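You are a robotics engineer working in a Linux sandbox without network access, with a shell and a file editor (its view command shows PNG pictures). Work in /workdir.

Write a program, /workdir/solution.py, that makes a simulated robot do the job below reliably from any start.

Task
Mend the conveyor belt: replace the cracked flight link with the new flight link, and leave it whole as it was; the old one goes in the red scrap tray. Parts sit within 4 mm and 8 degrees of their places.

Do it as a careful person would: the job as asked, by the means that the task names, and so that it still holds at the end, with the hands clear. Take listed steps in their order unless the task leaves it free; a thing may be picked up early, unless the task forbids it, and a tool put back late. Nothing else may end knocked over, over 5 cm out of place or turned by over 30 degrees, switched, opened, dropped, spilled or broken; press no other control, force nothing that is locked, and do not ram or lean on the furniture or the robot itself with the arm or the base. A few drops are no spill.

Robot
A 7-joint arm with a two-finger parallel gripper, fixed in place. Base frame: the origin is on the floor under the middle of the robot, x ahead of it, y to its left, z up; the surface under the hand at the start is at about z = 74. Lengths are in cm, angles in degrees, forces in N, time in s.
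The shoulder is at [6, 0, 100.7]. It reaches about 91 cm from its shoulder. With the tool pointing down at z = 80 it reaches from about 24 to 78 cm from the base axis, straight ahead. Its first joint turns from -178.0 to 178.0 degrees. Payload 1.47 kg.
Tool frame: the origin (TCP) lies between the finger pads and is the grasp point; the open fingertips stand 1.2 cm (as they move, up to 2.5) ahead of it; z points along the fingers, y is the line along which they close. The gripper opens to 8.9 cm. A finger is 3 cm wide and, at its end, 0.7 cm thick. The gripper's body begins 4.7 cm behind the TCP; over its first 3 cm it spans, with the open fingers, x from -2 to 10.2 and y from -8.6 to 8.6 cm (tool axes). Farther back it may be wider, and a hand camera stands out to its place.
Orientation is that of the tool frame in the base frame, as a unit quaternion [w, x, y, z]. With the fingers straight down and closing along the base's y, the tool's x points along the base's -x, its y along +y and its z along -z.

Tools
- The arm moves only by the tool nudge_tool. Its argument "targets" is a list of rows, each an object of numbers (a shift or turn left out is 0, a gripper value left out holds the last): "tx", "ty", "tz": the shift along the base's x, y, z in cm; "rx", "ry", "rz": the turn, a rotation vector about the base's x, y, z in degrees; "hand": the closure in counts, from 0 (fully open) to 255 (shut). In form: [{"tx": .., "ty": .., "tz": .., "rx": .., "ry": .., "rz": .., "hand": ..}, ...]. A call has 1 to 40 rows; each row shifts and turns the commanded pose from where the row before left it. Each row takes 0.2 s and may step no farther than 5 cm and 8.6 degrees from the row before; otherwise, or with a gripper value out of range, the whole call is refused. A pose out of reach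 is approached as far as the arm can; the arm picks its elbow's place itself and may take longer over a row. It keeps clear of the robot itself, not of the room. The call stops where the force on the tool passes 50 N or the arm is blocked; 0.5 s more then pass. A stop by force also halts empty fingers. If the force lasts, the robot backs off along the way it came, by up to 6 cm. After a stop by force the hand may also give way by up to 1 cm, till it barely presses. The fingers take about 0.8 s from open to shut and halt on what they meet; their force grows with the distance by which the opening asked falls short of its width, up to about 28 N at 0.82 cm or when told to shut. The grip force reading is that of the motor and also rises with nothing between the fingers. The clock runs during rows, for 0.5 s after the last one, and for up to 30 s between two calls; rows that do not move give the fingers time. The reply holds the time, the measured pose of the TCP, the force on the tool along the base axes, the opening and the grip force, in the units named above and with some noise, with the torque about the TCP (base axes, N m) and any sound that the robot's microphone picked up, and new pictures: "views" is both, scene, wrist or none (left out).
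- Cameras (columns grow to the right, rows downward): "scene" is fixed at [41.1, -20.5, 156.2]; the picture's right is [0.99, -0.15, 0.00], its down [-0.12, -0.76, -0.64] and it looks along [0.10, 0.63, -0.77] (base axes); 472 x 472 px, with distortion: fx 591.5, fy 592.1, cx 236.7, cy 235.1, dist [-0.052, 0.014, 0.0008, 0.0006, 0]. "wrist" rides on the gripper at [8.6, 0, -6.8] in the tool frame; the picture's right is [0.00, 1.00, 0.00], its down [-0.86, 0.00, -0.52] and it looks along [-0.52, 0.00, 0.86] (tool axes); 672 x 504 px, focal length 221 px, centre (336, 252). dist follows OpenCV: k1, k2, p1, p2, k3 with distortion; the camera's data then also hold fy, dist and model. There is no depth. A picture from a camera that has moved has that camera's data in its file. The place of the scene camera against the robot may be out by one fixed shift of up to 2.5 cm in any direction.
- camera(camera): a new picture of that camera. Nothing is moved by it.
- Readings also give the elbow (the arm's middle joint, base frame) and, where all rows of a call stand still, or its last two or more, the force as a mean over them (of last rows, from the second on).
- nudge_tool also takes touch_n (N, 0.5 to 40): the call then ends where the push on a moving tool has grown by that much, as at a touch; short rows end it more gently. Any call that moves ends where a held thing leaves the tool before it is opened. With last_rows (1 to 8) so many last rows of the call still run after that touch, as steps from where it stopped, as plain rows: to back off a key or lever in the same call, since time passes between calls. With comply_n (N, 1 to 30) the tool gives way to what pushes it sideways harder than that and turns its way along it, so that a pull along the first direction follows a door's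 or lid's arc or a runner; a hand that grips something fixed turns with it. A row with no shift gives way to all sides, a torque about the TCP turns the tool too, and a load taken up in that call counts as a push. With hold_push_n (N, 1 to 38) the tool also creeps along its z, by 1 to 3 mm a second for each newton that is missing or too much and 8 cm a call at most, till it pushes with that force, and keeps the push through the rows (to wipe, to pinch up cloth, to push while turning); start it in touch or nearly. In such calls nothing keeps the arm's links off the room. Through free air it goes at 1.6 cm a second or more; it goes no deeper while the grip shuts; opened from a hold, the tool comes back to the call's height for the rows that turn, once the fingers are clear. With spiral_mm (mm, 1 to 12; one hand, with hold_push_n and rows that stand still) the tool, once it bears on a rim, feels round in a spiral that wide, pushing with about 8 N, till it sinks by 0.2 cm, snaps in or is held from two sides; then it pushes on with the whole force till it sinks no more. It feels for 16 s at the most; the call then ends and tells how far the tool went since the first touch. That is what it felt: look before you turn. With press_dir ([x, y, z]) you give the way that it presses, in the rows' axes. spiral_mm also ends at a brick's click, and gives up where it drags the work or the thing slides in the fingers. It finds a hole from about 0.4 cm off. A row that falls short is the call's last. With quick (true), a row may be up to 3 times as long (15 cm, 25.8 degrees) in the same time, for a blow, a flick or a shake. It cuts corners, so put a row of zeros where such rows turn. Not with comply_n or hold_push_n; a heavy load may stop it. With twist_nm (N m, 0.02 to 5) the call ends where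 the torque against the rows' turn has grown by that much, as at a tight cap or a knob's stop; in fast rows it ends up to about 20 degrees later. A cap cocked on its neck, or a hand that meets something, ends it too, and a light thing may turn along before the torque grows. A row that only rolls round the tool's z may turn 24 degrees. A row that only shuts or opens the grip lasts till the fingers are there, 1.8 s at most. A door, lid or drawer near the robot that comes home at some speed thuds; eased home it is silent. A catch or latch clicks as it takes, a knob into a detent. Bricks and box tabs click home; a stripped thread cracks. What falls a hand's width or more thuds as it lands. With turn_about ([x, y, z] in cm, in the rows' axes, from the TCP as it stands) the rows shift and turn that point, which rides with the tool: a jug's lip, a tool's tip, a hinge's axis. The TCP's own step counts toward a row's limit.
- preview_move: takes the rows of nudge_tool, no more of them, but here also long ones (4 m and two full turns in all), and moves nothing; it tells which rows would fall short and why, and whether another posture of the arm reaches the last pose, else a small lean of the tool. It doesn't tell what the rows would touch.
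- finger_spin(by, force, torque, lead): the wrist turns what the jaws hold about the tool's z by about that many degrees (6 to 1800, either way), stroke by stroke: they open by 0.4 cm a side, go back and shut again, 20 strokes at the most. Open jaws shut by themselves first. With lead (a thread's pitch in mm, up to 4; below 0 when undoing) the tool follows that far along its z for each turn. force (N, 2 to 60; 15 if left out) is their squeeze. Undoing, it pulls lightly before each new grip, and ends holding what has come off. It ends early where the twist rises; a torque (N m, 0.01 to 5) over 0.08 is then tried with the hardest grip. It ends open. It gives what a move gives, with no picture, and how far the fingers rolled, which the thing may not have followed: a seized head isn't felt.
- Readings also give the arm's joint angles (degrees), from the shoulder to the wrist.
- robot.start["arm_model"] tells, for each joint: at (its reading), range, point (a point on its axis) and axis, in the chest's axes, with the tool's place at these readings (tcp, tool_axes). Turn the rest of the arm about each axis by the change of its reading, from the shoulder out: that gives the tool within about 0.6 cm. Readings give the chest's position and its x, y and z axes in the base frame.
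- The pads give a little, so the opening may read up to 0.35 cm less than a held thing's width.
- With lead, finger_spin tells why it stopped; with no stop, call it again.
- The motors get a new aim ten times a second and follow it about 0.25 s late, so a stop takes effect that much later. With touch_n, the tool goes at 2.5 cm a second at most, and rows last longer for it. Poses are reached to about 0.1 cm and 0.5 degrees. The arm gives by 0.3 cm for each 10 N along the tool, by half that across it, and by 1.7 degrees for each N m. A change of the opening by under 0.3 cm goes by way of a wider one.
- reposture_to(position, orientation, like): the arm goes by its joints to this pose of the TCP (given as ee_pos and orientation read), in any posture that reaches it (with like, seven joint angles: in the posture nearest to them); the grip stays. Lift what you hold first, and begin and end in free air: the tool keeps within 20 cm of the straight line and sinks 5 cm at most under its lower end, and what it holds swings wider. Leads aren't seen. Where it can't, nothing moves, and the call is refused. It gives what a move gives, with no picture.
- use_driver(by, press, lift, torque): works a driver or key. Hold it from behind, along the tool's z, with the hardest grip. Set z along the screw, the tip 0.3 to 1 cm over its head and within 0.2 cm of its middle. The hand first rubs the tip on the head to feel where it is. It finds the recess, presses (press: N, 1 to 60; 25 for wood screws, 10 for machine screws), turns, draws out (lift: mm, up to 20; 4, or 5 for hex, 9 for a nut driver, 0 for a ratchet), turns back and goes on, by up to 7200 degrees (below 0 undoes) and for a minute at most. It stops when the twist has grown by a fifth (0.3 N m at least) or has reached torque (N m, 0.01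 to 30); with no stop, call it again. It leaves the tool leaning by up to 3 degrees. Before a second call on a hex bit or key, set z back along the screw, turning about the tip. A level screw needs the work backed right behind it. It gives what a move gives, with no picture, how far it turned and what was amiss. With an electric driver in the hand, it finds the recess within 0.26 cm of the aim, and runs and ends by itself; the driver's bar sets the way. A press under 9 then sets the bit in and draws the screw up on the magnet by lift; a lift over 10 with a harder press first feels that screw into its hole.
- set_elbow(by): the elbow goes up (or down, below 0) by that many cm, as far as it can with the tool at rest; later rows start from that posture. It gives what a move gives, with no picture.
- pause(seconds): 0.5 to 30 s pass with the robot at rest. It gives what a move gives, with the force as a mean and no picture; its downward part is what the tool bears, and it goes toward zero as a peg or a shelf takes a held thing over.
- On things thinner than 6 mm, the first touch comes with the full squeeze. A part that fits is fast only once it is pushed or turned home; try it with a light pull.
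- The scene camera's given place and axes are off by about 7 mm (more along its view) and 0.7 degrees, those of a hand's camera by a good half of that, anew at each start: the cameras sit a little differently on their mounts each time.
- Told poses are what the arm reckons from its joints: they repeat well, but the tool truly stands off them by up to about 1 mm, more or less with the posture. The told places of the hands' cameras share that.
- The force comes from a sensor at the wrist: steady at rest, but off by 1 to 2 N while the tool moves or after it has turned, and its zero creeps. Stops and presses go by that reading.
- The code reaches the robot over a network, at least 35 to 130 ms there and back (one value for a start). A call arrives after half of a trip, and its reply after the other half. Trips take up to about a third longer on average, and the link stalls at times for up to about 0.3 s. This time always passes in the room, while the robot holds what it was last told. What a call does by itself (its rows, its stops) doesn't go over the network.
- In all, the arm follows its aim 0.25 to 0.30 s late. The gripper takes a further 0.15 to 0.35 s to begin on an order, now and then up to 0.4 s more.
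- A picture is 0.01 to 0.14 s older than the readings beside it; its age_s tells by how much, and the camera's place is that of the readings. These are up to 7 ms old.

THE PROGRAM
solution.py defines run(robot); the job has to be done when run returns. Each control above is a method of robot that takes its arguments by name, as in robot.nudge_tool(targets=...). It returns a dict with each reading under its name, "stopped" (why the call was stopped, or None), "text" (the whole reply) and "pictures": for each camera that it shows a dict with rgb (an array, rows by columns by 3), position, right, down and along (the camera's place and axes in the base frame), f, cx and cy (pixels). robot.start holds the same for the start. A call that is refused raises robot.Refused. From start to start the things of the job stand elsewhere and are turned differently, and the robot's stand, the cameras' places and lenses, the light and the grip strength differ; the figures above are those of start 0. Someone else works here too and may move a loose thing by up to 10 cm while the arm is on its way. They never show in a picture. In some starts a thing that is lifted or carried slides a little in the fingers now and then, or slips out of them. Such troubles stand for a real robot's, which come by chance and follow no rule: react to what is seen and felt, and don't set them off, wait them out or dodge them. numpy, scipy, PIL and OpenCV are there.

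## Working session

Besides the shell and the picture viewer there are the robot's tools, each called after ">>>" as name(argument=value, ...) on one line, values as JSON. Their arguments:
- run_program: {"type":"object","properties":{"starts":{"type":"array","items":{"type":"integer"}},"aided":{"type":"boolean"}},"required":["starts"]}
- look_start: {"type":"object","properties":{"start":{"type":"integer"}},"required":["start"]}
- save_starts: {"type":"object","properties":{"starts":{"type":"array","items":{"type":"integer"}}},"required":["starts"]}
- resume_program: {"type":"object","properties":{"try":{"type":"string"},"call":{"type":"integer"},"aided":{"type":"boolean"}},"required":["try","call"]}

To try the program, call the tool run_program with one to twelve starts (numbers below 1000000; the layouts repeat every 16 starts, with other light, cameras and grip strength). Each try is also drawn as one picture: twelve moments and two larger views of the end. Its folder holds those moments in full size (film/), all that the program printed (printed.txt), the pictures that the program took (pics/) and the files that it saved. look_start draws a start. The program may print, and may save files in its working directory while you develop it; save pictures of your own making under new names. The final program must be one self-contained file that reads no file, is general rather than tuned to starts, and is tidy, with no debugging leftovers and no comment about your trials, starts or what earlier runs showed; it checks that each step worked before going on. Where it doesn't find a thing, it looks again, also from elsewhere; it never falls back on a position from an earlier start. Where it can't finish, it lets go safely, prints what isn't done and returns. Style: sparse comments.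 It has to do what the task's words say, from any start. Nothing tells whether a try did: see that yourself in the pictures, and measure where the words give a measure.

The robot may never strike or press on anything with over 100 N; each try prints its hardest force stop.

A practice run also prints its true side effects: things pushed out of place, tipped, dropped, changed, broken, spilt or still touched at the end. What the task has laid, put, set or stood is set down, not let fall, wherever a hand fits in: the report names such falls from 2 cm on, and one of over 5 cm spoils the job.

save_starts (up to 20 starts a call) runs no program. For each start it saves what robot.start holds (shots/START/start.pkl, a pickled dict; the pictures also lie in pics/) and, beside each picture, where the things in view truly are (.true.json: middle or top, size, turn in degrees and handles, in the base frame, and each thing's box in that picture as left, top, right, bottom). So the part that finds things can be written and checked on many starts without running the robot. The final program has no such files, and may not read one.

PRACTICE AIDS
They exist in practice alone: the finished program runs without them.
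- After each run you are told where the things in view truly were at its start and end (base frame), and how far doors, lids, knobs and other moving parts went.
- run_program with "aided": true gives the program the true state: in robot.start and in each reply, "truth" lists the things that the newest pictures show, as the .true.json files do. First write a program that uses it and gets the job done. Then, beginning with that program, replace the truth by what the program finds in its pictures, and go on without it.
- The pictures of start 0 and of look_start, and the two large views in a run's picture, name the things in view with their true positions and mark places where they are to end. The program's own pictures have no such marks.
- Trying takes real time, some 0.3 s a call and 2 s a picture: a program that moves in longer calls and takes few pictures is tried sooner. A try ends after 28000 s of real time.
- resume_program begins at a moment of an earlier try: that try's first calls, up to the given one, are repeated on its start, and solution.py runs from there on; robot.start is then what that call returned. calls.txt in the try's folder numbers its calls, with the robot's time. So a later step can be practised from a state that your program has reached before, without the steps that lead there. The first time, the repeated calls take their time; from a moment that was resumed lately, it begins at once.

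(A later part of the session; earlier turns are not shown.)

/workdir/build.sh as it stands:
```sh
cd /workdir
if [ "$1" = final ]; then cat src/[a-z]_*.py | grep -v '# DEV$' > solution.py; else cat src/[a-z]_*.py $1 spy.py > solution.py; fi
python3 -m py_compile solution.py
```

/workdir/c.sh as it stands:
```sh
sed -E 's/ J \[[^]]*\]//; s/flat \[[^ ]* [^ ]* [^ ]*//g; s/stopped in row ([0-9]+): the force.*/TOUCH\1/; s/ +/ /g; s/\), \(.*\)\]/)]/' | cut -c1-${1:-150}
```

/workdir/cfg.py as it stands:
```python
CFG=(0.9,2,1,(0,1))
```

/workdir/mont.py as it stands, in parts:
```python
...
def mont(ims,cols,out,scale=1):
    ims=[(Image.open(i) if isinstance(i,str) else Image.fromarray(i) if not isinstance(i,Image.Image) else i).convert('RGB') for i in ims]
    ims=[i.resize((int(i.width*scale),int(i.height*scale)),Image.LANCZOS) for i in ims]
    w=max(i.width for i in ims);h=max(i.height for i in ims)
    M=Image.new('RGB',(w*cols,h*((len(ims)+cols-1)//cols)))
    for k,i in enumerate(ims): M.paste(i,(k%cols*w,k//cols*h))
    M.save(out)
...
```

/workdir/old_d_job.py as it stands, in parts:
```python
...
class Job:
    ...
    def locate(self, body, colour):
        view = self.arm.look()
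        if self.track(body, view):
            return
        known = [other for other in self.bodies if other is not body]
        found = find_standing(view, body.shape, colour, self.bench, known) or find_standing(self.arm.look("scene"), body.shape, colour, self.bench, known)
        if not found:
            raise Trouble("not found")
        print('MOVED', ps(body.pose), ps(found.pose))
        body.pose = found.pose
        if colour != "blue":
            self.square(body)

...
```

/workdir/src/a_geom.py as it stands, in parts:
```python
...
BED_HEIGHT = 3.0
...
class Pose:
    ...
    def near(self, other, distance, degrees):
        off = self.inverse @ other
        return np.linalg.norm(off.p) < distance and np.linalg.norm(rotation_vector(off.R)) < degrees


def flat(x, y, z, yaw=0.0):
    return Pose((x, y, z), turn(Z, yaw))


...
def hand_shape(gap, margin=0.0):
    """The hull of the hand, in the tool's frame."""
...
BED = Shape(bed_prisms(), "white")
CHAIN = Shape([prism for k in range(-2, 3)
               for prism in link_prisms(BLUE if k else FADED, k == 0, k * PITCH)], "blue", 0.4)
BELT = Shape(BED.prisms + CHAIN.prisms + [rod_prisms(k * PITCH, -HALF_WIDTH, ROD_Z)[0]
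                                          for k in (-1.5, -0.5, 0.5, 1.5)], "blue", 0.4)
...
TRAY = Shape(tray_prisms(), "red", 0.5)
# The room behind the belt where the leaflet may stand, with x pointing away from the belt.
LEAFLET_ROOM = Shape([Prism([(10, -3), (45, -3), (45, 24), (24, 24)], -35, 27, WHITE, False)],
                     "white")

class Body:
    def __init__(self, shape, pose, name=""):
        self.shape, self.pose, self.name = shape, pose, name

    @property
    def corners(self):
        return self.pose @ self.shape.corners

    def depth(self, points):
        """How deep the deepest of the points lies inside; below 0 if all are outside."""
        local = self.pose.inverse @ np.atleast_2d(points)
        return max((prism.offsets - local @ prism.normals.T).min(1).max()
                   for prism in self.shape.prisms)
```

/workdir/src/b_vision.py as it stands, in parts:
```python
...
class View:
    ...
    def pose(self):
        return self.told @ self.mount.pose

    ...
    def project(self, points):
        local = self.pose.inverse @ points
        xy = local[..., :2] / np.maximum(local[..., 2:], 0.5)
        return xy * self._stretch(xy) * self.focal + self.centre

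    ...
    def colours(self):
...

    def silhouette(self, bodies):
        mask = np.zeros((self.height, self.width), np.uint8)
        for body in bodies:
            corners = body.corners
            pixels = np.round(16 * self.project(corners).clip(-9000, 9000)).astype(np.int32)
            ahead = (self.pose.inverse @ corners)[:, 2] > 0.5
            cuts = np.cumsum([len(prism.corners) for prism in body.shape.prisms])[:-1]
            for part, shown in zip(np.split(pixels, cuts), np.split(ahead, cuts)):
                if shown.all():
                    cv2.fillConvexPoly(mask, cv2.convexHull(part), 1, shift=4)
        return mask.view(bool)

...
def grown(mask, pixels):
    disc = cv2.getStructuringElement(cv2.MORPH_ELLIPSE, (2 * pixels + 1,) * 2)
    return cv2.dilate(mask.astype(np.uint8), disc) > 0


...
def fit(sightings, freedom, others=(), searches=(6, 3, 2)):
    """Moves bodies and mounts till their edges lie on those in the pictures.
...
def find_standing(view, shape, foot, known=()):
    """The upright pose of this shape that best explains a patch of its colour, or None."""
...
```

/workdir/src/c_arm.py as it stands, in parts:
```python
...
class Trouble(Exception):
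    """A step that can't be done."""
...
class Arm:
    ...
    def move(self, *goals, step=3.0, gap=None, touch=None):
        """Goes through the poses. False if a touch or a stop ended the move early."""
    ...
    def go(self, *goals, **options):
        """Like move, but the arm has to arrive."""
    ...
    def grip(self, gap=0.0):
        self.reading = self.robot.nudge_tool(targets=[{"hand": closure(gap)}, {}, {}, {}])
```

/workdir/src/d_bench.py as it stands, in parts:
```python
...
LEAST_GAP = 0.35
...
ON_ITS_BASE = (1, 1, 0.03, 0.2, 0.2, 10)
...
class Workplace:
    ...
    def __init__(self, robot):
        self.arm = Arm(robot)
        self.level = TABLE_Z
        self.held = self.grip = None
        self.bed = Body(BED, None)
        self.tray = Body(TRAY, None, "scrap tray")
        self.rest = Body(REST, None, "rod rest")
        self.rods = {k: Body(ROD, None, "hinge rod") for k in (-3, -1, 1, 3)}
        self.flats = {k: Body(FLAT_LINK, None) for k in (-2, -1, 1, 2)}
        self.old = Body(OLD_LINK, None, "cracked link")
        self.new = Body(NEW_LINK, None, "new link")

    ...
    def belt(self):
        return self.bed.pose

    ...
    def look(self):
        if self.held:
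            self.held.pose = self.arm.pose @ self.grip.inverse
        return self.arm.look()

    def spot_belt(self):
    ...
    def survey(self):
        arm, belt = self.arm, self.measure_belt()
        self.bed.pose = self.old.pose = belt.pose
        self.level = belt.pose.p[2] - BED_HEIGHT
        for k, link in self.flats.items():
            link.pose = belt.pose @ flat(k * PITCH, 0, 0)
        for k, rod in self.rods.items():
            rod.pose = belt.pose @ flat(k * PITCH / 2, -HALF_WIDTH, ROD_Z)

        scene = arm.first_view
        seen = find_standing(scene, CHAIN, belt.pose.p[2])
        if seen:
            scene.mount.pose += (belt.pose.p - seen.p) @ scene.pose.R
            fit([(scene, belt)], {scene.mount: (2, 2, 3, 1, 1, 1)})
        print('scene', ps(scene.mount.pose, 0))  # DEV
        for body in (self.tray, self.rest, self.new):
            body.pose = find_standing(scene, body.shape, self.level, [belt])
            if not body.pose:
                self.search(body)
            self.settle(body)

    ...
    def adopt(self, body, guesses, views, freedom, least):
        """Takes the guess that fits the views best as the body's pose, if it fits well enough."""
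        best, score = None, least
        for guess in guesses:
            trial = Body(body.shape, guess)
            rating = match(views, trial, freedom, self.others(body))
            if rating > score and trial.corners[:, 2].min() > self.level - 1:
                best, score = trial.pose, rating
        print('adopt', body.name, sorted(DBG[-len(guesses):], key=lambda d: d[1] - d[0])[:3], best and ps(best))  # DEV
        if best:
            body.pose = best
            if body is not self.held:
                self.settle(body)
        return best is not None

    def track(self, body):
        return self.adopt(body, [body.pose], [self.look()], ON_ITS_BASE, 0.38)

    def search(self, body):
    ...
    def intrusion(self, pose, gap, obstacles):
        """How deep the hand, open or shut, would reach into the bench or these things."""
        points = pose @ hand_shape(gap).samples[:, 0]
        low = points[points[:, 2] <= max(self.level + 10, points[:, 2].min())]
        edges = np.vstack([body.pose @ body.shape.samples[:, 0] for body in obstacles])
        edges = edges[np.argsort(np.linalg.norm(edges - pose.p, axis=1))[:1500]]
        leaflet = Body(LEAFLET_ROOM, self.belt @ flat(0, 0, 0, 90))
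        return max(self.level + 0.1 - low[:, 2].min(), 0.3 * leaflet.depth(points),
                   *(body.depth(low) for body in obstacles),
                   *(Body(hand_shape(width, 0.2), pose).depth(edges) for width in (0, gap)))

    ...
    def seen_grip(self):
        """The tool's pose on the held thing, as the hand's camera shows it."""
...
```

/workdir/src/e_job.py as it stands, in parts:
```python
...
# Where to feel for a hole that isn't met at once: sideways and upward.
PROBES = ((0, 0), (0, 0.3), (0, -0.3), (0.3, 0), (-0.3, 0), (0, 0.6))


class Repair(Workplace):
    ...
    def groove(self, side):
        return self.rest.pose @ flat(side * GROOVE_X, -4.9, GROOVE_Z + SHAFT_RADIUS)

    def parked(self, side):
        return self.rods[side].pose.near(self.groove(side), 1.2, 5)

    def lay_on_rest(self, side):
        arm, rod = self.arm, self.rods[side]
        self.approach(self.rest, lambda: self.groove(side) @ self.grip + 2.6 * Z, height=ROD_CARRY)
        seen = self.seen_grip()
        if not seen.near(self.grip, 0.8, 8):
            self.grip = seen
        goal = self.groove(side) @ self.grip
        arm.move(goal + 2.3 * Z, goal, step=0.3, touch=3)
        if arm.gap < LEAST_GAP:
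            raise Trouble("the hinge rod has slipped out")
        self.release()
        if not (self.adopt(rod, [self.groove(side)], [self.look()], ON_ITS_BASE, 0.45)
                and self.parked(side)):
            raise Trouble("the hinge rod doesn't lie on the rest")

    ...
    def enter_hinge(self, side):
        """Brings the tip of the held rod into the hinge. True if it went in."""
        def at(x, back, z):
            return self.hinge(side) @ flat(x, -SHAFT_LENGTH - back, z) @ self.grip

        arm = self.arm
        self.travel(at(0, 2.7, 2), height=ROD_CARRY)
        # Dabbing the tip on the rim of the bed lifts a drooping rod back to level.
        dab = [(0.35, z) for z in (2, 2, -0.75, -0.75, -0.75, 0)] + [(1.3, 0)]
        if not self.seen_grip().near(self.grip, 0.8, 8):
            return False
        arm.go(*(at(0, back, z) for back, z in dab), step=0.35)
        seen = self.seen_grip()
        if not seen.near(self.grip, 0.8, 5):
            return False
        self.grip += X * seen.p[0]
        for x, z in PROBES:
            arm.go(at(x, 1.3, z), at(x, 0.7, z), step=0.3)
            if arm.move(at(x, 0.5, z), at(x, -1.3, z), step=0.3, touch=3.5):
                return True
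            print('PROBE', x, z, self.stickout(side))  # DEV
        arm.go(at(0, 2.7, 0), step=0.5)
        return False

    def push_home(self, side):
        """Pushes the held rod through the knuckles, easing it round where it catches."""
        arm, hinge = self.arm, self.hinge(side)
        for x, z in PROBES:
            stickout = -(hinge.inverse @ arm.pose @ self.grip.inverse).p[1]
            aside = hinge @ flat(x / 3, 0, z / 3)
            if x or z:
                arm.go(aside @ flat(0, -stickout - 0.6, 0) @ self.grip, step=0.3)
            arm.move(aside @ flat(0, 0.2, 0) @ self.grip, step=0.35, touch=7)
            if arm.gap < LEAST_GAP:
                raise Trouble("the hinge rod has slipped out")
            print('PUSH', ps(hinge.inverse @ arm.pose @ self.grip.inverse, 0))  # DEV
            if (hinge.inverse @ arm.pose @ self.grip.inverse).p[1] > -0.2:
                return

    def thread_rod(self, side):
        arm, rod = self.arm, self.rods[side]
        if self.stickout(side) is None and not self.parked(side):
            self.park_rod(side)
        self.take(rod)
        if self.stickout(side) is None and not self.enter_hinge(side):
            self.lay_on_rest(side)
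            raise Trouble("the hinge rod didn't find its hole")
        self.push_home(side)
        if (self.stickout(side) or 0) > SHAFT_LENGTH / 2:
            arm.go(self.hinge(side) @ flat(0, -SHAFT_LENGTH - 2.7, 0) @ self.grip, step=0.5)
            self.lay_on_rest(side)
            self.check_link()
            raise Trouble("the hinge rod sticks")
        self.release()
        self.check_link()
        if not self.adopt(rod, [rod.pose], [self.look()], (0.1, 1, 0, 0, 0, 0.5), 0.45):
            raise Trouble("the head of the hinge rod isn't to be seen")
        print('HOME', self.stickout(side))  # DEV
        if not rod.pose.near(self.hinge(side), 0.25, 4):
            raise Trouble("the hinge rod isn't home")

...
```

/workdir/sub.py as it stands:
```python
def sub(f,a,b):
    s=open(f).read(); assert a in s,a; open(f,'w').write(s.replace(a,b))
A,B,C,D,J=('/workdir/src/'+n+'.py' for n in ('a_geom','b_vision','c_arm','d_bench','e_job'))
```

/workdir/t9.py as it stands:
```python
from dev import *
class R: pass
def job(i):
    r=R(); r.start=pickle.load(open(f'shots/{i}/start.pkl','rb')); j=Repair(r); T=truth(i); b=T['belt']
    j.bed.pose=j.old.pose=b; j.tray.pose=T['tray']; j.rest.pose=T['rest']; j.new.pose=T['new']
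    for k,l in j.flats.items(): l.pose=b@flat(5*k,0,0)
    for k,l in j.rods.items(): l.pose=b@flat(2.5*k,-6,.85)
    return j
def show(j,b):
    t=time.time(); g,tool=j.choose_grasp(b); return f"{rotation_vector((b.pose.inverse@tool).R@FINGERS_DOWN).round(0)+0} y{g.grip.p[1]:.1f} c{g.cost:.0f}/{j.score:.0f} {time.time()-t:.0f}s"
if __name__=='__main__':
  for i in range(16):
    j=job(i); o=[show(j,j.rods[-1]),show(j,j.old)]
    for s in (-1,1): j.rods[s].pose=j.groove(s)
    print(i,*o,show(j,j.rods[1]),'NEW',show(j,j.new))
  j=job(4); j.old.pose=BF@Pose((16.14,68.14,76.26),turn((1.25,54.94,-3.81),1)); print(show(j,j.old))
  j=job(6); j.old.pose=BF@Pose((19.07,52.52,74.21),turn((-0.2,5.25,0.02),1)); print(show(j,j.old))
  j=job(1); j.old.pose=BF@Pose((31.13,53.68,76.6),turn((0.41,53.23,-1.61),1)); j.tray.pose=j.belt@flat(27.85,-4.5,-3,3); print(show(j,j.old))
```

View /workdir/runs/016_start4/film.png

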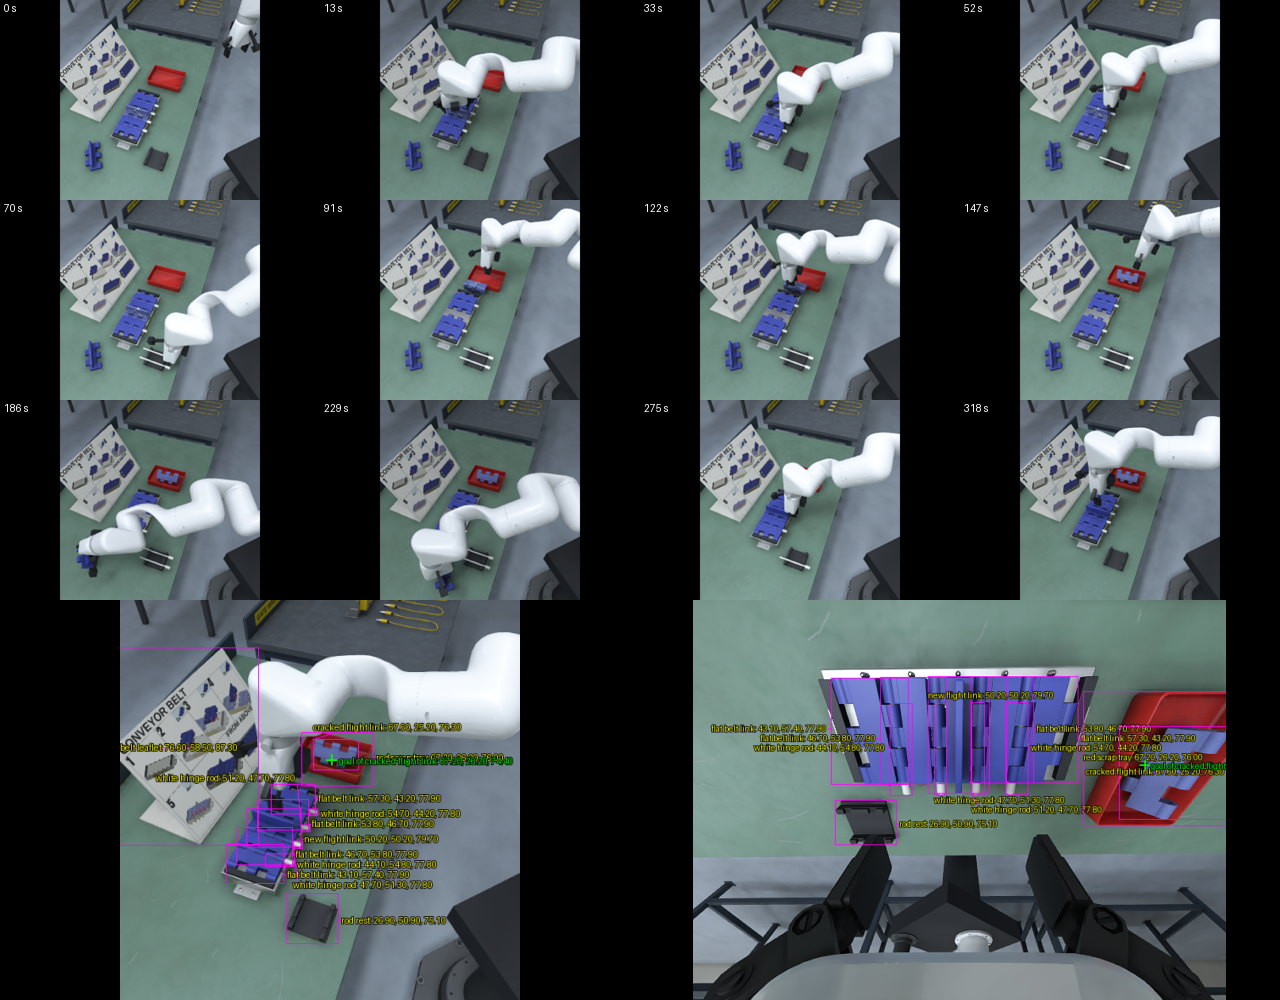

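```bash
cd /workdir && awk '/STEP push the left/,/MISHAP/' runs/016_start22/printed.txt | ./c.sh 140 | grep -v "wrist *$"; echo =====;  awk '/STEP set the new/,/spot/' runs/016_start7/printed.txt | ./c.sh 140| grep -v "wrist *$"; echo ....; awk '/STEP push the right/,/MISHAP/' runs/016_start7/printed.txt | ./c.sh 140 | grep -v "wrist *$"
```

```text
STEP push the left hinge rod home
 #126 t265.7 [-18.94, 33.24, 82.72] F [-0.2, 0.2, 0.1] g 2.43 
adopt hinge rod [(0.97, 0.01)] [-18.95 35.05 75.9 ] [ 0.03 -0. 0. ]
grasp hinge rod [ 0. -1.8 1.85] [0. 0. 0.] 2 2
 #128 t267.0 [-19.0, 33.27, 81.74] F [0.1, 0.1, 0.4] g 2.43 
 #129 t269.7 [-18.92, 33.21, 77.74] F [0.3, 0.0, 0.1] g 2.43 
 #130 t271.8 [-18.92, 33.19, 77.74] F [-0.0, 0.1, 0.0] g 1.27 
 #131 t274.6 [-2.31, 33.54, 81.76] F [-0.1, -0.4, -0.3] g 1.27 
 #132 pic 43 wrist white[-2.33, 40.38, 80.0]y0t90
adopt hinge rod [(0.94, 0.04)] [-2.31 35.13 79.71] [-1.63 0.29 0.28]
held [-0.02 -1.65 2. ] [ 1.5 0.01 -0.25]
 #133 t280.6 [-2.36, 34.96, 79.67] F [0.0, -0.1, -0.1] g 1.27 
 #134 pic 44 wrist white[-2.4, 41.86, 77.9]y0t90
adopt hinge rod [(0.94, 0.04)] [-2.34 36.65 77.71] [-1.22 -0.09 0.13]
held [-0.02 -1.73 1.92] [ 1.44 0.01 -0.1 ]
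 #135 t282.6 [-2.38, 35.47, 79.74] F [0.1, -0.1, -0.3] g 1.27 
 #136 t284.8 [-2.35, 37.56, 79.76] F [-0.2, -0.2, 0.0] g 1.27 
 #137 t286.8 [-2.3, 38.76, 79.67] F [-0.2, -0.1, -0.5] g 1.27 TOUCH6
PUSH [ 0.05 -9.38 -0.07] [-0.38 0.28 0.03]
 #138 t288.5 [-2.38, 38.16, 79.89] F [0.3, 0.0, -0.7] g 1.27 
 #139 t290.1 [-2.36, 38.75, 79.8] F [0.0, -0.3, -1.3] g 1.27 TOUCH5
PUSH [ 0. -9.37 0.08] [ 0.17 -0.19 0.03]
 #140 t291.5 [-2.42, 38.17, 79.74] F [-0.2, 0.2, -0.5] g 1.27 
 #141 t293.1 [-2.37, 38.78, 79.65] F [-0.2, -0.2, -1.2] g 1.27 TOUCH5
PUSH [-0.01 -9.34 -0.08] [ 0.06 -0.15 0.03]
 #142 t294.5 [-2.27, 38.18, 79.81] F [-0.2, -0.2, -0.9] g 1.27 
 #143 t296.1 [-2.26, 38.8, 79.79] F [0.0, -0.4, -0.4] g 1.27 TOUCH5
PUSH [ 0.1 -9.34 0.05] [-0.36 0.03 0.03]
 #144 t297.5 [-2.47, 38.18, 79.75] F [0.5, 0.1, -0.4] g 1.27 
 #145 t299.1 [-2.42, 38.82, 79.64] F [0.3, -0.7, -1.1] g 1.27 TOUCH5
PUSH [-0.06 -9.3 -0.09] [0. 0. 0.03]
 #146 t300.5 [-2.43, 38.17, 80.09] F [0.1, 0.1, -0.6] g 1.27 
 #147 t302.5 [-2.39, 39.61, 80.07] F [0.2, 0.8, -0.3] g 1.27 TOUCH7
PUSH [-0.03 -8.51 0.34] [0.15 0.06 0.03]
 #148 t306.0 [-2.44, 33.45, 79.71] F [0.1, -0.1, -0.1] g 1.27 
 #149 t308.9 [-19.27, 33.17, 80.39] F [0.1, -0.3, -0.3] g 1.27 
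 #150 pic 45 wrist new f[-0.0, 56.0, 79.7]y1t0 white[-7.64, 54.87, 77.8]y1t90 white[-19.3, 40.09, 78.7]y0t92 white[2.4, 54.87, 77.8]y1t90 wh
adopt rod rest [(0.93, 0.01)] [-16.99 39.98 73.97] [-0.03 0.09 0.01]
adopt hinge rod [(0.91, 0.05)] [-19.31 35.15 78.67] [ 1.28 0.31 -0.2 ]
held [ 0.04 -1.94 1.76] [-1.4 -0.01 0.22]
 #152 t312.2 [-19.11, 33.28, 77.7] F [0.1, -0.2, -0.1] g 1.27 
 #153 t314.1 [-19.12, 33.29, 77.71] F [0.1, -0.3, -0.1] g 2.43 
 #154 t315.5 [-19.19, 33.35, 81.77] F [0.1, -0.3, 0.1] g 2.43 
 #155 pic 47 wrist white[-19.09, 40.16, 75.9]y0t90
adopt hinge rod [(0.94, 0.02)] [-19.04 35.16 75.9 ] [ 0.02 0. -0.23]
 #156 t319.4 [0.02, 51.91, 85.94] F [0.1, 0.2, 0.0] g 8.83 
links 0.91 [-10.03 -0.02 0.43] [-5.13 -0.06 0.46] [ 4.91 -0. 1.14] [10. -0.01 0.53] [-0.04 -0.02 0.94]
adopt new link [(0.89, 0.0)] [-0.07 55.89 76.98] [0. 0. 0.94]
MISHAP the hinge rod sticks
=====
STEP set the new link in the belt
 #80 t180.4 [-5.08, 62.03, 86.03] F [0.6, -0.6, 0.1] g 8.86 
links 0.98 [-10.01 -0.01 -0.08] [-5.02 -0.04 -0.1 ] [ 4.99 -0.05 0.35] [10.01 -0. -0.12]
 #82 t184.5 [-30.86, 70.12, 84.06] F [0.8, -0.8, 0.0] g 2.45 
 #83 pic 29 wrist new f[-29.49, 76.86, 76.7]y-46t0
adopt new link [(0.06, 0.6)] None
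 #84 t188.4 [-42.53, 53.86, 94.04] F [0.6, -0.4, -0.1] g 8.86 
 #85 pic 30 wrist new f[-28.43, 79.76, 76.7]y-46t0
 #86 t191.0 [-31.49, 53.86, 93.9] F [0.6, -0.4, 0.0] g 8.86 
 #88 t193.5 [-20.53, 53.98, 93.98] F [0.6, -0.7, -0.2] g 8.86 
adopt scrap tray [(0.65, 0.02)] [25.71 61.5 73.97] [-0.01 0.02 -4.6 ]
adopt rod rest [(0.82, 0.02)] [-22. 49.98 73.99] [0.02 0.01 0.2 ]
adopt new link [(0.29, 0.27)] None
 #90 t206.5 [-41.01, 58.87, 100.96] F [0.6, -0.6, -0.1] g 8.86 
 #92 t209.0 [-30.02, 58.89, 100.95] F [0.8, -0.4, -0.2] g 8.86 
 #94 t211.6 [-19.0, 58.92, 100.98] F [0.1, -0.6, -0.1] g 8.86 
adopt scrap tray [(0.91, 0.0)] [26.15 61.1 73.98] [-0.03 -0.02 -8.28]
adopt rod rest [(0.86, 0.02)] [-22.01 49.95 73.96] [0.01 0. 0.17]
adopt new link [(0.98, 0.0)] [-28.48 79.82 73.88] [ -0.14 -0.19 -45.44]
 #96 t230.2 [-26.87, 76.95, 83.46] F [-1.1, -0.5, -1.0] g 2.38 
adopt new link [(0.9, 0.0)] [-28.46 79.85 73.95] [ -0.01 0.01 -45.46]
grasp new link [ 0.7 -2. 5.65] [ -61.93 -22.67 -161.32] 105 231
 #98 t236.3 [-26.76, 76.84, 82.53] F [-1.1, -0.4, -1.3] g 3.85 
 #99 t238.9 [-29.37, 77.93, 79.62] F [-0.4, -0.2, 0.0] g 3.85 
 #100 t240.7 [-29.3, 78.21, 80.69] F [0.8, -1.3, 10.8] g 1.22 
 #101 t242.8 [-29.38, 77.93, 82.4] F [0.1, 0.1, -0.9] g 0.79 
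 #102 t244.2 [-29.29, 78.23, 83.54] F [-0.4, 0.2, -1.0] g 0.79 
 #103 pic 37 wrist new f[-29.84, 81.6, 80.6]y-46t44
adopt new link [(0.67, 0.0)] [-31.07 83. 78.67] [ 18.27 40.16 -43.84]
held [ 0.08 -1.91 6.78] [ -0.7 26.45 177.89]
spot [-29.03 65.91 73.97] [ -0. -0. -136.45]
....
STEP push the right hinge rod home
 #123 t294.4 [-19.82, 43.18, 82.74] F [-0.4, 0.1, -0.1] g 2.38 
adopt hinge rod [(0.97, 0.01)] [-19.81 44.97 75.89] [-0. 0. 0.09]
grasp hinge rod [-0. -1.8 1.85] [0. 0. 0.] 2 2
 #125 t295.7 [-19.81, 43.15, 81.71] F [-0.2, -0.1, 0.1] g 2.38 
 #126 t298.3 [-19.81, 43.2, 77.74] F [-0.1, 0.2, -0.1] g 2.38 
 #127 t300.4 [-19.8, 43.19, 77.73] F [-0.1, -0.0, -0.2] g 1.3 
 #128 t303.2 [-2.5, 43.49, 81.7] F [-0.2, 0.2, -0.3] g 1.3 
 #129 pic 43 wrist white[-2.47, 50.28, 79.9]y0t90
adopt hinge rod [(0.96, 0.05)] [-2.51 45.04 79.6 ] [-0.97 -0.12 0.24]
held [ 0.01 -1.58 2.07] [ 0.92 0.02 -0.22]
 #130 t309.1 [-2.4, 44.96, 79.78] F [-0.1, -0.0, -0.3] g 1.3 
 #131 pic 44 wrist white[-2.55, 51.76, 78.0]y1t90
adopt hinge rod [(0.96, 0.05)] [-2.46 46.55 77.74] [-0.61 -0.12 0.64]
held [ 0.04 -1.62 2.02] [ 0.57 0.01 -0.11]
 #132 t310.8 [-2.42, 45.54, 79.67] F [-0.1, -0.1, -0.3] g 1.3 
 #133 t313.0 [-2.45, 47.47, 79.7] F [0.1, 0.2, -0.1] g 1.3 
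 #134 t320.0 [-2.4, 58.24, 79.69] F [-0.1, -2.3, -0.5] g 1.3 
PUSH [ 0.03 0.13 -0.03] [ 0.13 0.32 -0.11]
 #135 t321.8 [-2.36, 58.32, 79.79] F [-0.1, -0.3, 0.2] g 2.56 
 #136 t323.3 [-2.43, 58.27, 83.75] F [-0.1, -0.2, -0.1] g 2.56 
 #137 t325.5 [-4.96, 62.03, 85.97] F [0.1, -0.2, 0.1] g 8.89 
 #138 pic 45 wrist new f[-4.95, 66.04, 79.7]y0t0 white[-2.47, 64.98, 77.8]y0t90 white[2.55, 64.91, 77.8]y0t90
links 0.93 [-10.02 0. -0.04] [-5.03 -0.03 -0.08] [ 5.07 0.06 -0.24] [10. 0.01 -0.15] [0.09 0.06 0.36]
adopt new link [(0.86, 0.0)] [-4.93 66.03 76.97] [0. 0. 0.51]
adopt hinge rod [(0.93, 0.0)] [-2.48 60.1 77.84] [0.13 0.32 0.01]
HOME -7.105427357601002e-15
STEP push the left hinge rod home
 #140 t329.7 [-24.08, 43.19, 82.77] F [-0.1, -0.2, 0.0] g 2.41 
adopt hinge rod [(0.84, 0.03)] [-24.07 45.23 75.89] [-0.04 0. -0.03]
grasp hinge rod [-0. -1.8 1.85] [0. 0. 0.] 2 2
 #142 t331.0 [-24.02, 43.42, 81.7] F [-0.1, -0.2, 0.0] g 2.41 
 #143 t333.7 [-24.11, 43.46, 77.74] F [-0.1, -0.1, 0.1] g 2.41 
 #144 t335.7 [-24.12, 43.45, 77.73] F [-0.2, 0.1, 0.2] g 1.3 
 #145 t338.6 [-7.33, 43.59, 81.74] F [0.1, -0.1, 0.1] g 1.3 
 #146 pic 48 wrist white[-7.28, 50.98, 79.9]y-1t89
adopt hinge rod [(0.96, 0.03)] [-7.34 45.73 79.6 ] [-1.72 -0.05 -0.46]
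held [ 0.03 -2.2 2.07] [1.46 0.03 0.24]
 #147 t344.5 [-7.36, 45.04, 79.76] F [-0.1, 0.1, -0.2] g 1.3 
 #148 pic 49 wrist white[-7.42, 52.4, 78.8]y2t97
adopt hinge rod [(0.98, 0.03)] [-7.36 47.3 78.02] [5.15 0.01 0.33]
held [-0.01 -2.1 1.94] [-5.15 0.01 0.06]
 #149 t347.6 [-24.09, 43.25, 80.33] F [0.1, 0.1, 0.0] g 1.3 
 #150 pic 50 wrist white[-24.11, 50.56, 79.3]y2t97
adopt rod rest [(0.97, 0.0)] [-22.01 49.98 73.99] [-0.05 0.08 0.11]
adopt hinge rod [(0.99, 0.04)] [-24.09 45.67 78.77] [6.08 0.01 0.32]
held [-0.01 -2.24 1.81] [-6.08 0.01 0.07]
 #152 t350.8 [-24.08, 43.27, 77.76] F [0.0, 0.0, -0.3] g 1.3 
 #153 t352.6 [-24.08, 43.27, 77.76] F [0.2, -0.1, 0.1] g 2.52 
 #154 t354.0 [-24.06, 43.24, 81.77] F [0.0, -0.3, 0.1] g 2.52 
 #155 pic 52 wrist white[-24.04, 50.63, 75.9]y0t90
adopt hinge rod [(0.97, 0.01)] [-24.1 45.67 75.89] [-0. -0. -0.26]
MISHAP the hinge rod didn't find its hole
```

```bash
cd /workdir && python3 - <<'E'
from sub import *
s=open(A).read(); i=s.index("# The room behind"); j=s.index("\n\nclass Body")
open(A,'w').write(s[:i]+s[j:])
sub(B,'''    def silhouette(self''','''    def shows_bench(self, points):
        bare = ~grown(~grown(self.colours["bench"], 2), 10)
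        pixels = self.project(points).astype(np.float32)[None]
        return cv2.remap(bare.view(np.uint8), pixels, None, cv2.INTER_NEAREST)[0] > 0

    def silhouette(self''')
sub(D,'''        return self.arm.look()
''','''        view = self.arm.look()
        self.unseen = self.unseen[~view.shows_bench(self.unseen)]
        return view
''')
sub(D,'''        self.bed = Body(BED, None)
''','''        # Points of the bench behind the belt where the foot of the leaflet may be.
        self.unseen = None
        self.bed = Body(BED, None)
''')
sub(D,'''        for body in (self.tray, self.rest, self.new):
''','''        behind = belt.pose @ list(product(range(-30, 36, 2), np.arange(10, 30, 1.5), [-BED_HEIGHT]))
        self.unseen = behind[~scene.shows_bench(behind)]
        for body in (self.tray, self.rest, self.new):
''')
sub(D,'''        leaflet = Body(LEAFLET_ROOM, self.belt @ flat(0, 0, 0, 90))
        return max(self.level + 0.1 - low[:, 2].min(), 0.3 * leaflet.depth(points),
                   *(body.depth(low) for body in obstacles),
''','''        leaflet = np.vstack([self.unseen + self.belt.R @ (0, z / 2, z) for z in range(0, 28, 2)])
        return max(self.level + 0.1 - low[:, 2].min(), *(body.depth(low) for body in obstacles),
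                   0.3 * Body(hand_shape(gap, 1), pose).depth(leaflet),
''')
sub(J,'''PROBES = ((0, 0), (0, 0.3), (0, -0.3), (0.3, 0), (-0.3, 0), (0, 0.6))
''','''PROBES = ((0, 0), (0, 0.3), (0, -0.3), (0.3, 0), (-0.3, 0), (0, 0.6))
WIGGLES = ((0, 0), (-0.2, 0), (0.2, 0), (0, 0.15), (0, -0.1), (-0.4, 0), (0.4, 0))
''')
s=open(J).read(); i=s.index("    def push_home"); j=s.index("    def thread_rod")
s=s[:i]+'''    def push_home(self, side):
        """Pushes the held rod through the knuckles, easing it round where it catches."""
        def depth():
            if arm.gap < LEAST_GAP:
                raise Trouble("the hinge rod has slipped out")
            return (hinge.inverse @ arm.pose @ self.grip.inverse).p[1]

        def push(x, y, z):
            return arm.move(hinge @ flat(x, min(y, 0.2), z) @ self.grip, step=0.35, touch=7)

        arm, hinge = self.arm, self.hinge(side)
        for _ in range(5):
            if push(0, 0.2, 0) or depth() > -0.2:
                return
            caught = depth()
            print('CAUGHT', caught)  # DEV
            for x, z in WIGGLES:
                arm.go(hinge @ flat(x, caught - 0.6, z) @ self.grip, step=0.3)
                if push(x, caught + 1, z):
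                    break
            else:
                return

'''+s[j:]
s=s.replace("WIGGLES = ((0, 0), ","WIGGLES = (")
open(J,'w').write(s)
E
python3 - <<'E'
s=open('/workdir/t9.py').read()
s=s.replace("    return j\n","""    sc=j.arm.first_view; belt=Body(BELT,b); seen=find_standing(sc,CHAIN,77); sc.mount.pose+=(b.p-seen.p)@sc.pose.R; fit([(sc,belt)],{sc.mount:(2,2,3,1,1,1)})
    behind = b @ list(product(range(-30, 36, 2), np.arange(10, 30, 1.5), [-BED_HEIGHT])); j.unseen=behind[~sc.shows_bench(behind)]
    im=sc.rgb.clip(0,255).astype(np.uint8).copy()
    for p in sc.project(behind): cv2.circle(im,tuple(p.round().astype(int)),1,(255,255,0),-1)
    for p in sc.project(j.unseen): cv2.circle(im,tuple(p.round().astype(int)),2,(255,0,0),-1)
    IM.append(im)
    return j
IM=[]
""").replace("  j=job(4); j.old","  mont([IM[k] for k in (1,3,4,7,8,10,13,15)],4,'/tmp/v.png',.8); exit()\n  j=job(4); j.old").replace("print(i,*o,show(j,j.rods[1]),","print(i,*[x.split()[-2] for x in o],")
open('/workdir/t9.py','w').write(s)
E
cd /workdir; python3 t9.py | sed -E 's/ +/ /g'; awk '/STEP draw the left/,/STEP draw the right/' runs/016_start7/printed.txt | ./c.sh | grep -v "wrist *$"
```

```text
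0 c2/2 c0/0 NEW [0. 0. 0.] y0.0 c0/0 0s
1 c2/2 c0/0 NEW [0. 0. 0.] y2.0 c16/16 0s
2 c2/2 c0/0 NEW [8. 0. 0.] y0.0 c4/4 0s
3 c2/2 c0/0 NEW [-16. 0. 0.] y0.0 c8/8 0s
4 c2/2 c0/0 NEW [-23. -30. -6.] y2.0 c73/73 1s
5 c2/2 c0/0 NEW [0. 0. 0.] y0.0 c0/0 0s
6 c2/2 c0/0 NEW [0. 0. 0.] y0.0 c0/0 0s
7 c2/2 c0/0 NEW [ 0. 12. 0.] y0.0 c18/18 0s
8 c2/2 c0/0 NEW [8. 0. 0.] y0.0 c4/4 0s
9 c2/2 c0/0 NEW [0. 0. 0.] y0.0 c0/0 0s
10 c2/2 c0/0 NEW [ 0. -6. 0.] y0.0 c9/9 0s
11 c2/2 c0/0 NEW [0. 0. 0.] y0.0 c0/0 0s
12 c2/2 c0/0 NEW [0. 0. 0.] y0.0 c0/0 0s
13 c2/2 c0/0 NEW [0. 0. 0.] y0.0 c0/0 0s
14 c2/2 c0/0 NEW [0. 0. 0.] y0.0 c0/0 0s
15 c2/2 c0/0 NEW [32. -6. 2.] y-2.0 c41/122 6s
STEP draw the left hinge rod
 #16 t28.2 [-7.47, 58.12, 84.64] F [-0.5, 0.2, 0.0] g 2.41 
adopt hinge rod [(0.9, 0.01)] [-7.47 59.99 77.82] [ 0. 0. -1.97]
grasp hinge rod [-0. -1.8 1.85] [0. 0. 0.] 2 2
 #18 t29.5 [-7.52, 58.16, 83.75] F [-0.3, -0.3, 0.0] g 2.41 
 #19 t32.1 [-7.51, 58.24, 79.59] F [0.1, 0.1, 0.3] g 2.41 
 #20 t33.9 [-7.51, 58.25, 79.6] F [0.1, 0.1, 0.1] g 1.3 
 #21 t40.8 [-7.52, 43.58, 79.65] F [-0.0, 0.1, -0.2] g 1.3 
 #22 t43.6 [-24.06, 43.18, 80.35] F [0.1, -0.2, -0.1] g 1.3 
 #23 pic 10 wrist white[-12.52, 64.84, 77.8]y0t90 white[-24.11, 49.85, 78.6]y1t90
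adopt rod rest [(0.98, 0.0)] [-22.01 49.97 73.98] [-0.04 0.08 0.07]
adopt hinge rod [(0.92, 0.06)] [-24.07 44.1 77.79] [3.76 0.19 0.62]
held [-0.01 -0.75 2.61] [-3.83 -0.02 -0.09]
 #25 t47.5 [-24.15, 44.34, 78.45] F [0.1, 0.0, -0.2] g 1.3 
 #26 t49.3 [-24.15, 44.34, 78.45] F [0.3, 0.0, -0.1] g 2.52 
 #27 t50.8 [-24.08, 44.68, 82.44] F [0.1, 0.2, -0.2] g 2.52 
 #28 pic 12 wrist white[-24.11, 50.84, 75.9]y0t90
adopt hinge rod [(0.83, 0.11)] [-24.06 45.06 75.9 ] [-0.02 0. -0.06]
STEP draw the right hinge rod
```

View /tmp/v.png

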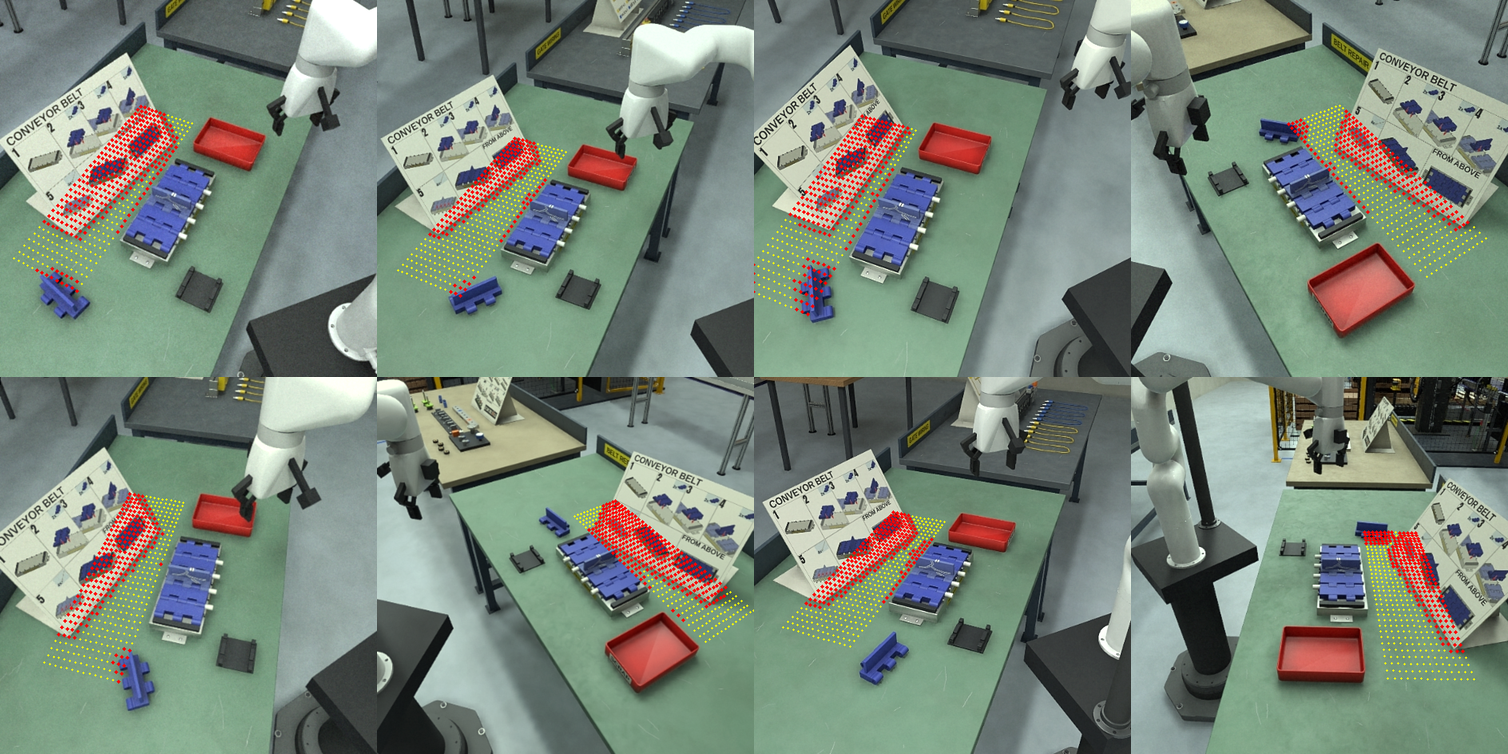

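```bash
cd /workdir && python3 - <<'E'
from sub import *
sub(B,'''    def shows_bench(self, points):
        bare = ~grown(~grown(self.colours["bench"], 2), 10)
''','''    def shows_bench(self, points):
        """Which of the points show nothing around them but the bench or a link."""
        bare = ~grown(~grown(self.colours["bench"] | self.colours["blue"], 3), 11)
''')
sub(D,"                best, score = trial.pose, rating\n","                best, score = trial.pose, rating + 0.03\n")
sub(D,'''        """Takes the guess that fits the views best as the body's pose, if it fits well enough."""''','''        """Moves the body to the first of the guesses that fit best, if it fits well enough."""''')
sub(D,'''        return self.adopt(body, [body.pose], [self.look()], ON_ITS_BASE, 0.38)
''','''        guesses = [body.pose @ flat(0, y, 0) for y in (0, -0.8, 0.8)]
        return self.adopt(body, guesses, [self.look()], ON_ITS_BASE, 0.38)
''')
sub(J,'''        if not (self.adopt(rod, [self.groove(side)], [self.look()], ON_ITS_BASE, 0.45)
                and self.parked(side)):
''','''        rod.pose = self.groove(side)
        if not (self.track(rod) and self.parked(side)):
''')
sub(J,'''        # Dabbing the tip on the rim of the bed lifts a drooping rod back to level.
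        dab = [(0.35, z) for z in (2, 2, -0.75, -0.75, -0.75, 0)] + [(1.3, 0)]
        if not self.seen_grip().near(self.grip, 0.8, 8):
            return False
''','''        seen = self.seen_grip()
        if not seen.near(self.grip, 0.8, 8):
            return False
        self.grip += Y * min(0, seen.p[1] - self.grip.p[1])
        # Dabbing the tip on the rim of the bed lifts a drooping rod back to level.
        dab = [(0.35, z) for z in (2, 2, -0.75, -0.75, -0.75, 0)] + [(1.3, 0)]
''')
E
python3 t9.py | sed -E 's/ +/ /g' | grep -v "c0/0 0s$"
echo 'CFG=(0.45,3,2,(0,9))' > cfg.py; ./build.sh cfg.py
```

```text
2 c2/2 c0/0 NEW [8. 0. 0.] y0.0 c4/4 0s
3 c2/2 c0/0 NEW [-16. 0. 0.] y0.0 c8/8 0s
4 c2/2 c0/0 NEW [ 0. -30. 0.] y0.0 c45/45 0s
7 c2/2 c0/0 NEW [ 0. 12. 0.] y0.0 c18/18 0s
10 c2/2 c0/0 NEW [ 0. -6. 0.] y0.0 c9/9 0s
```

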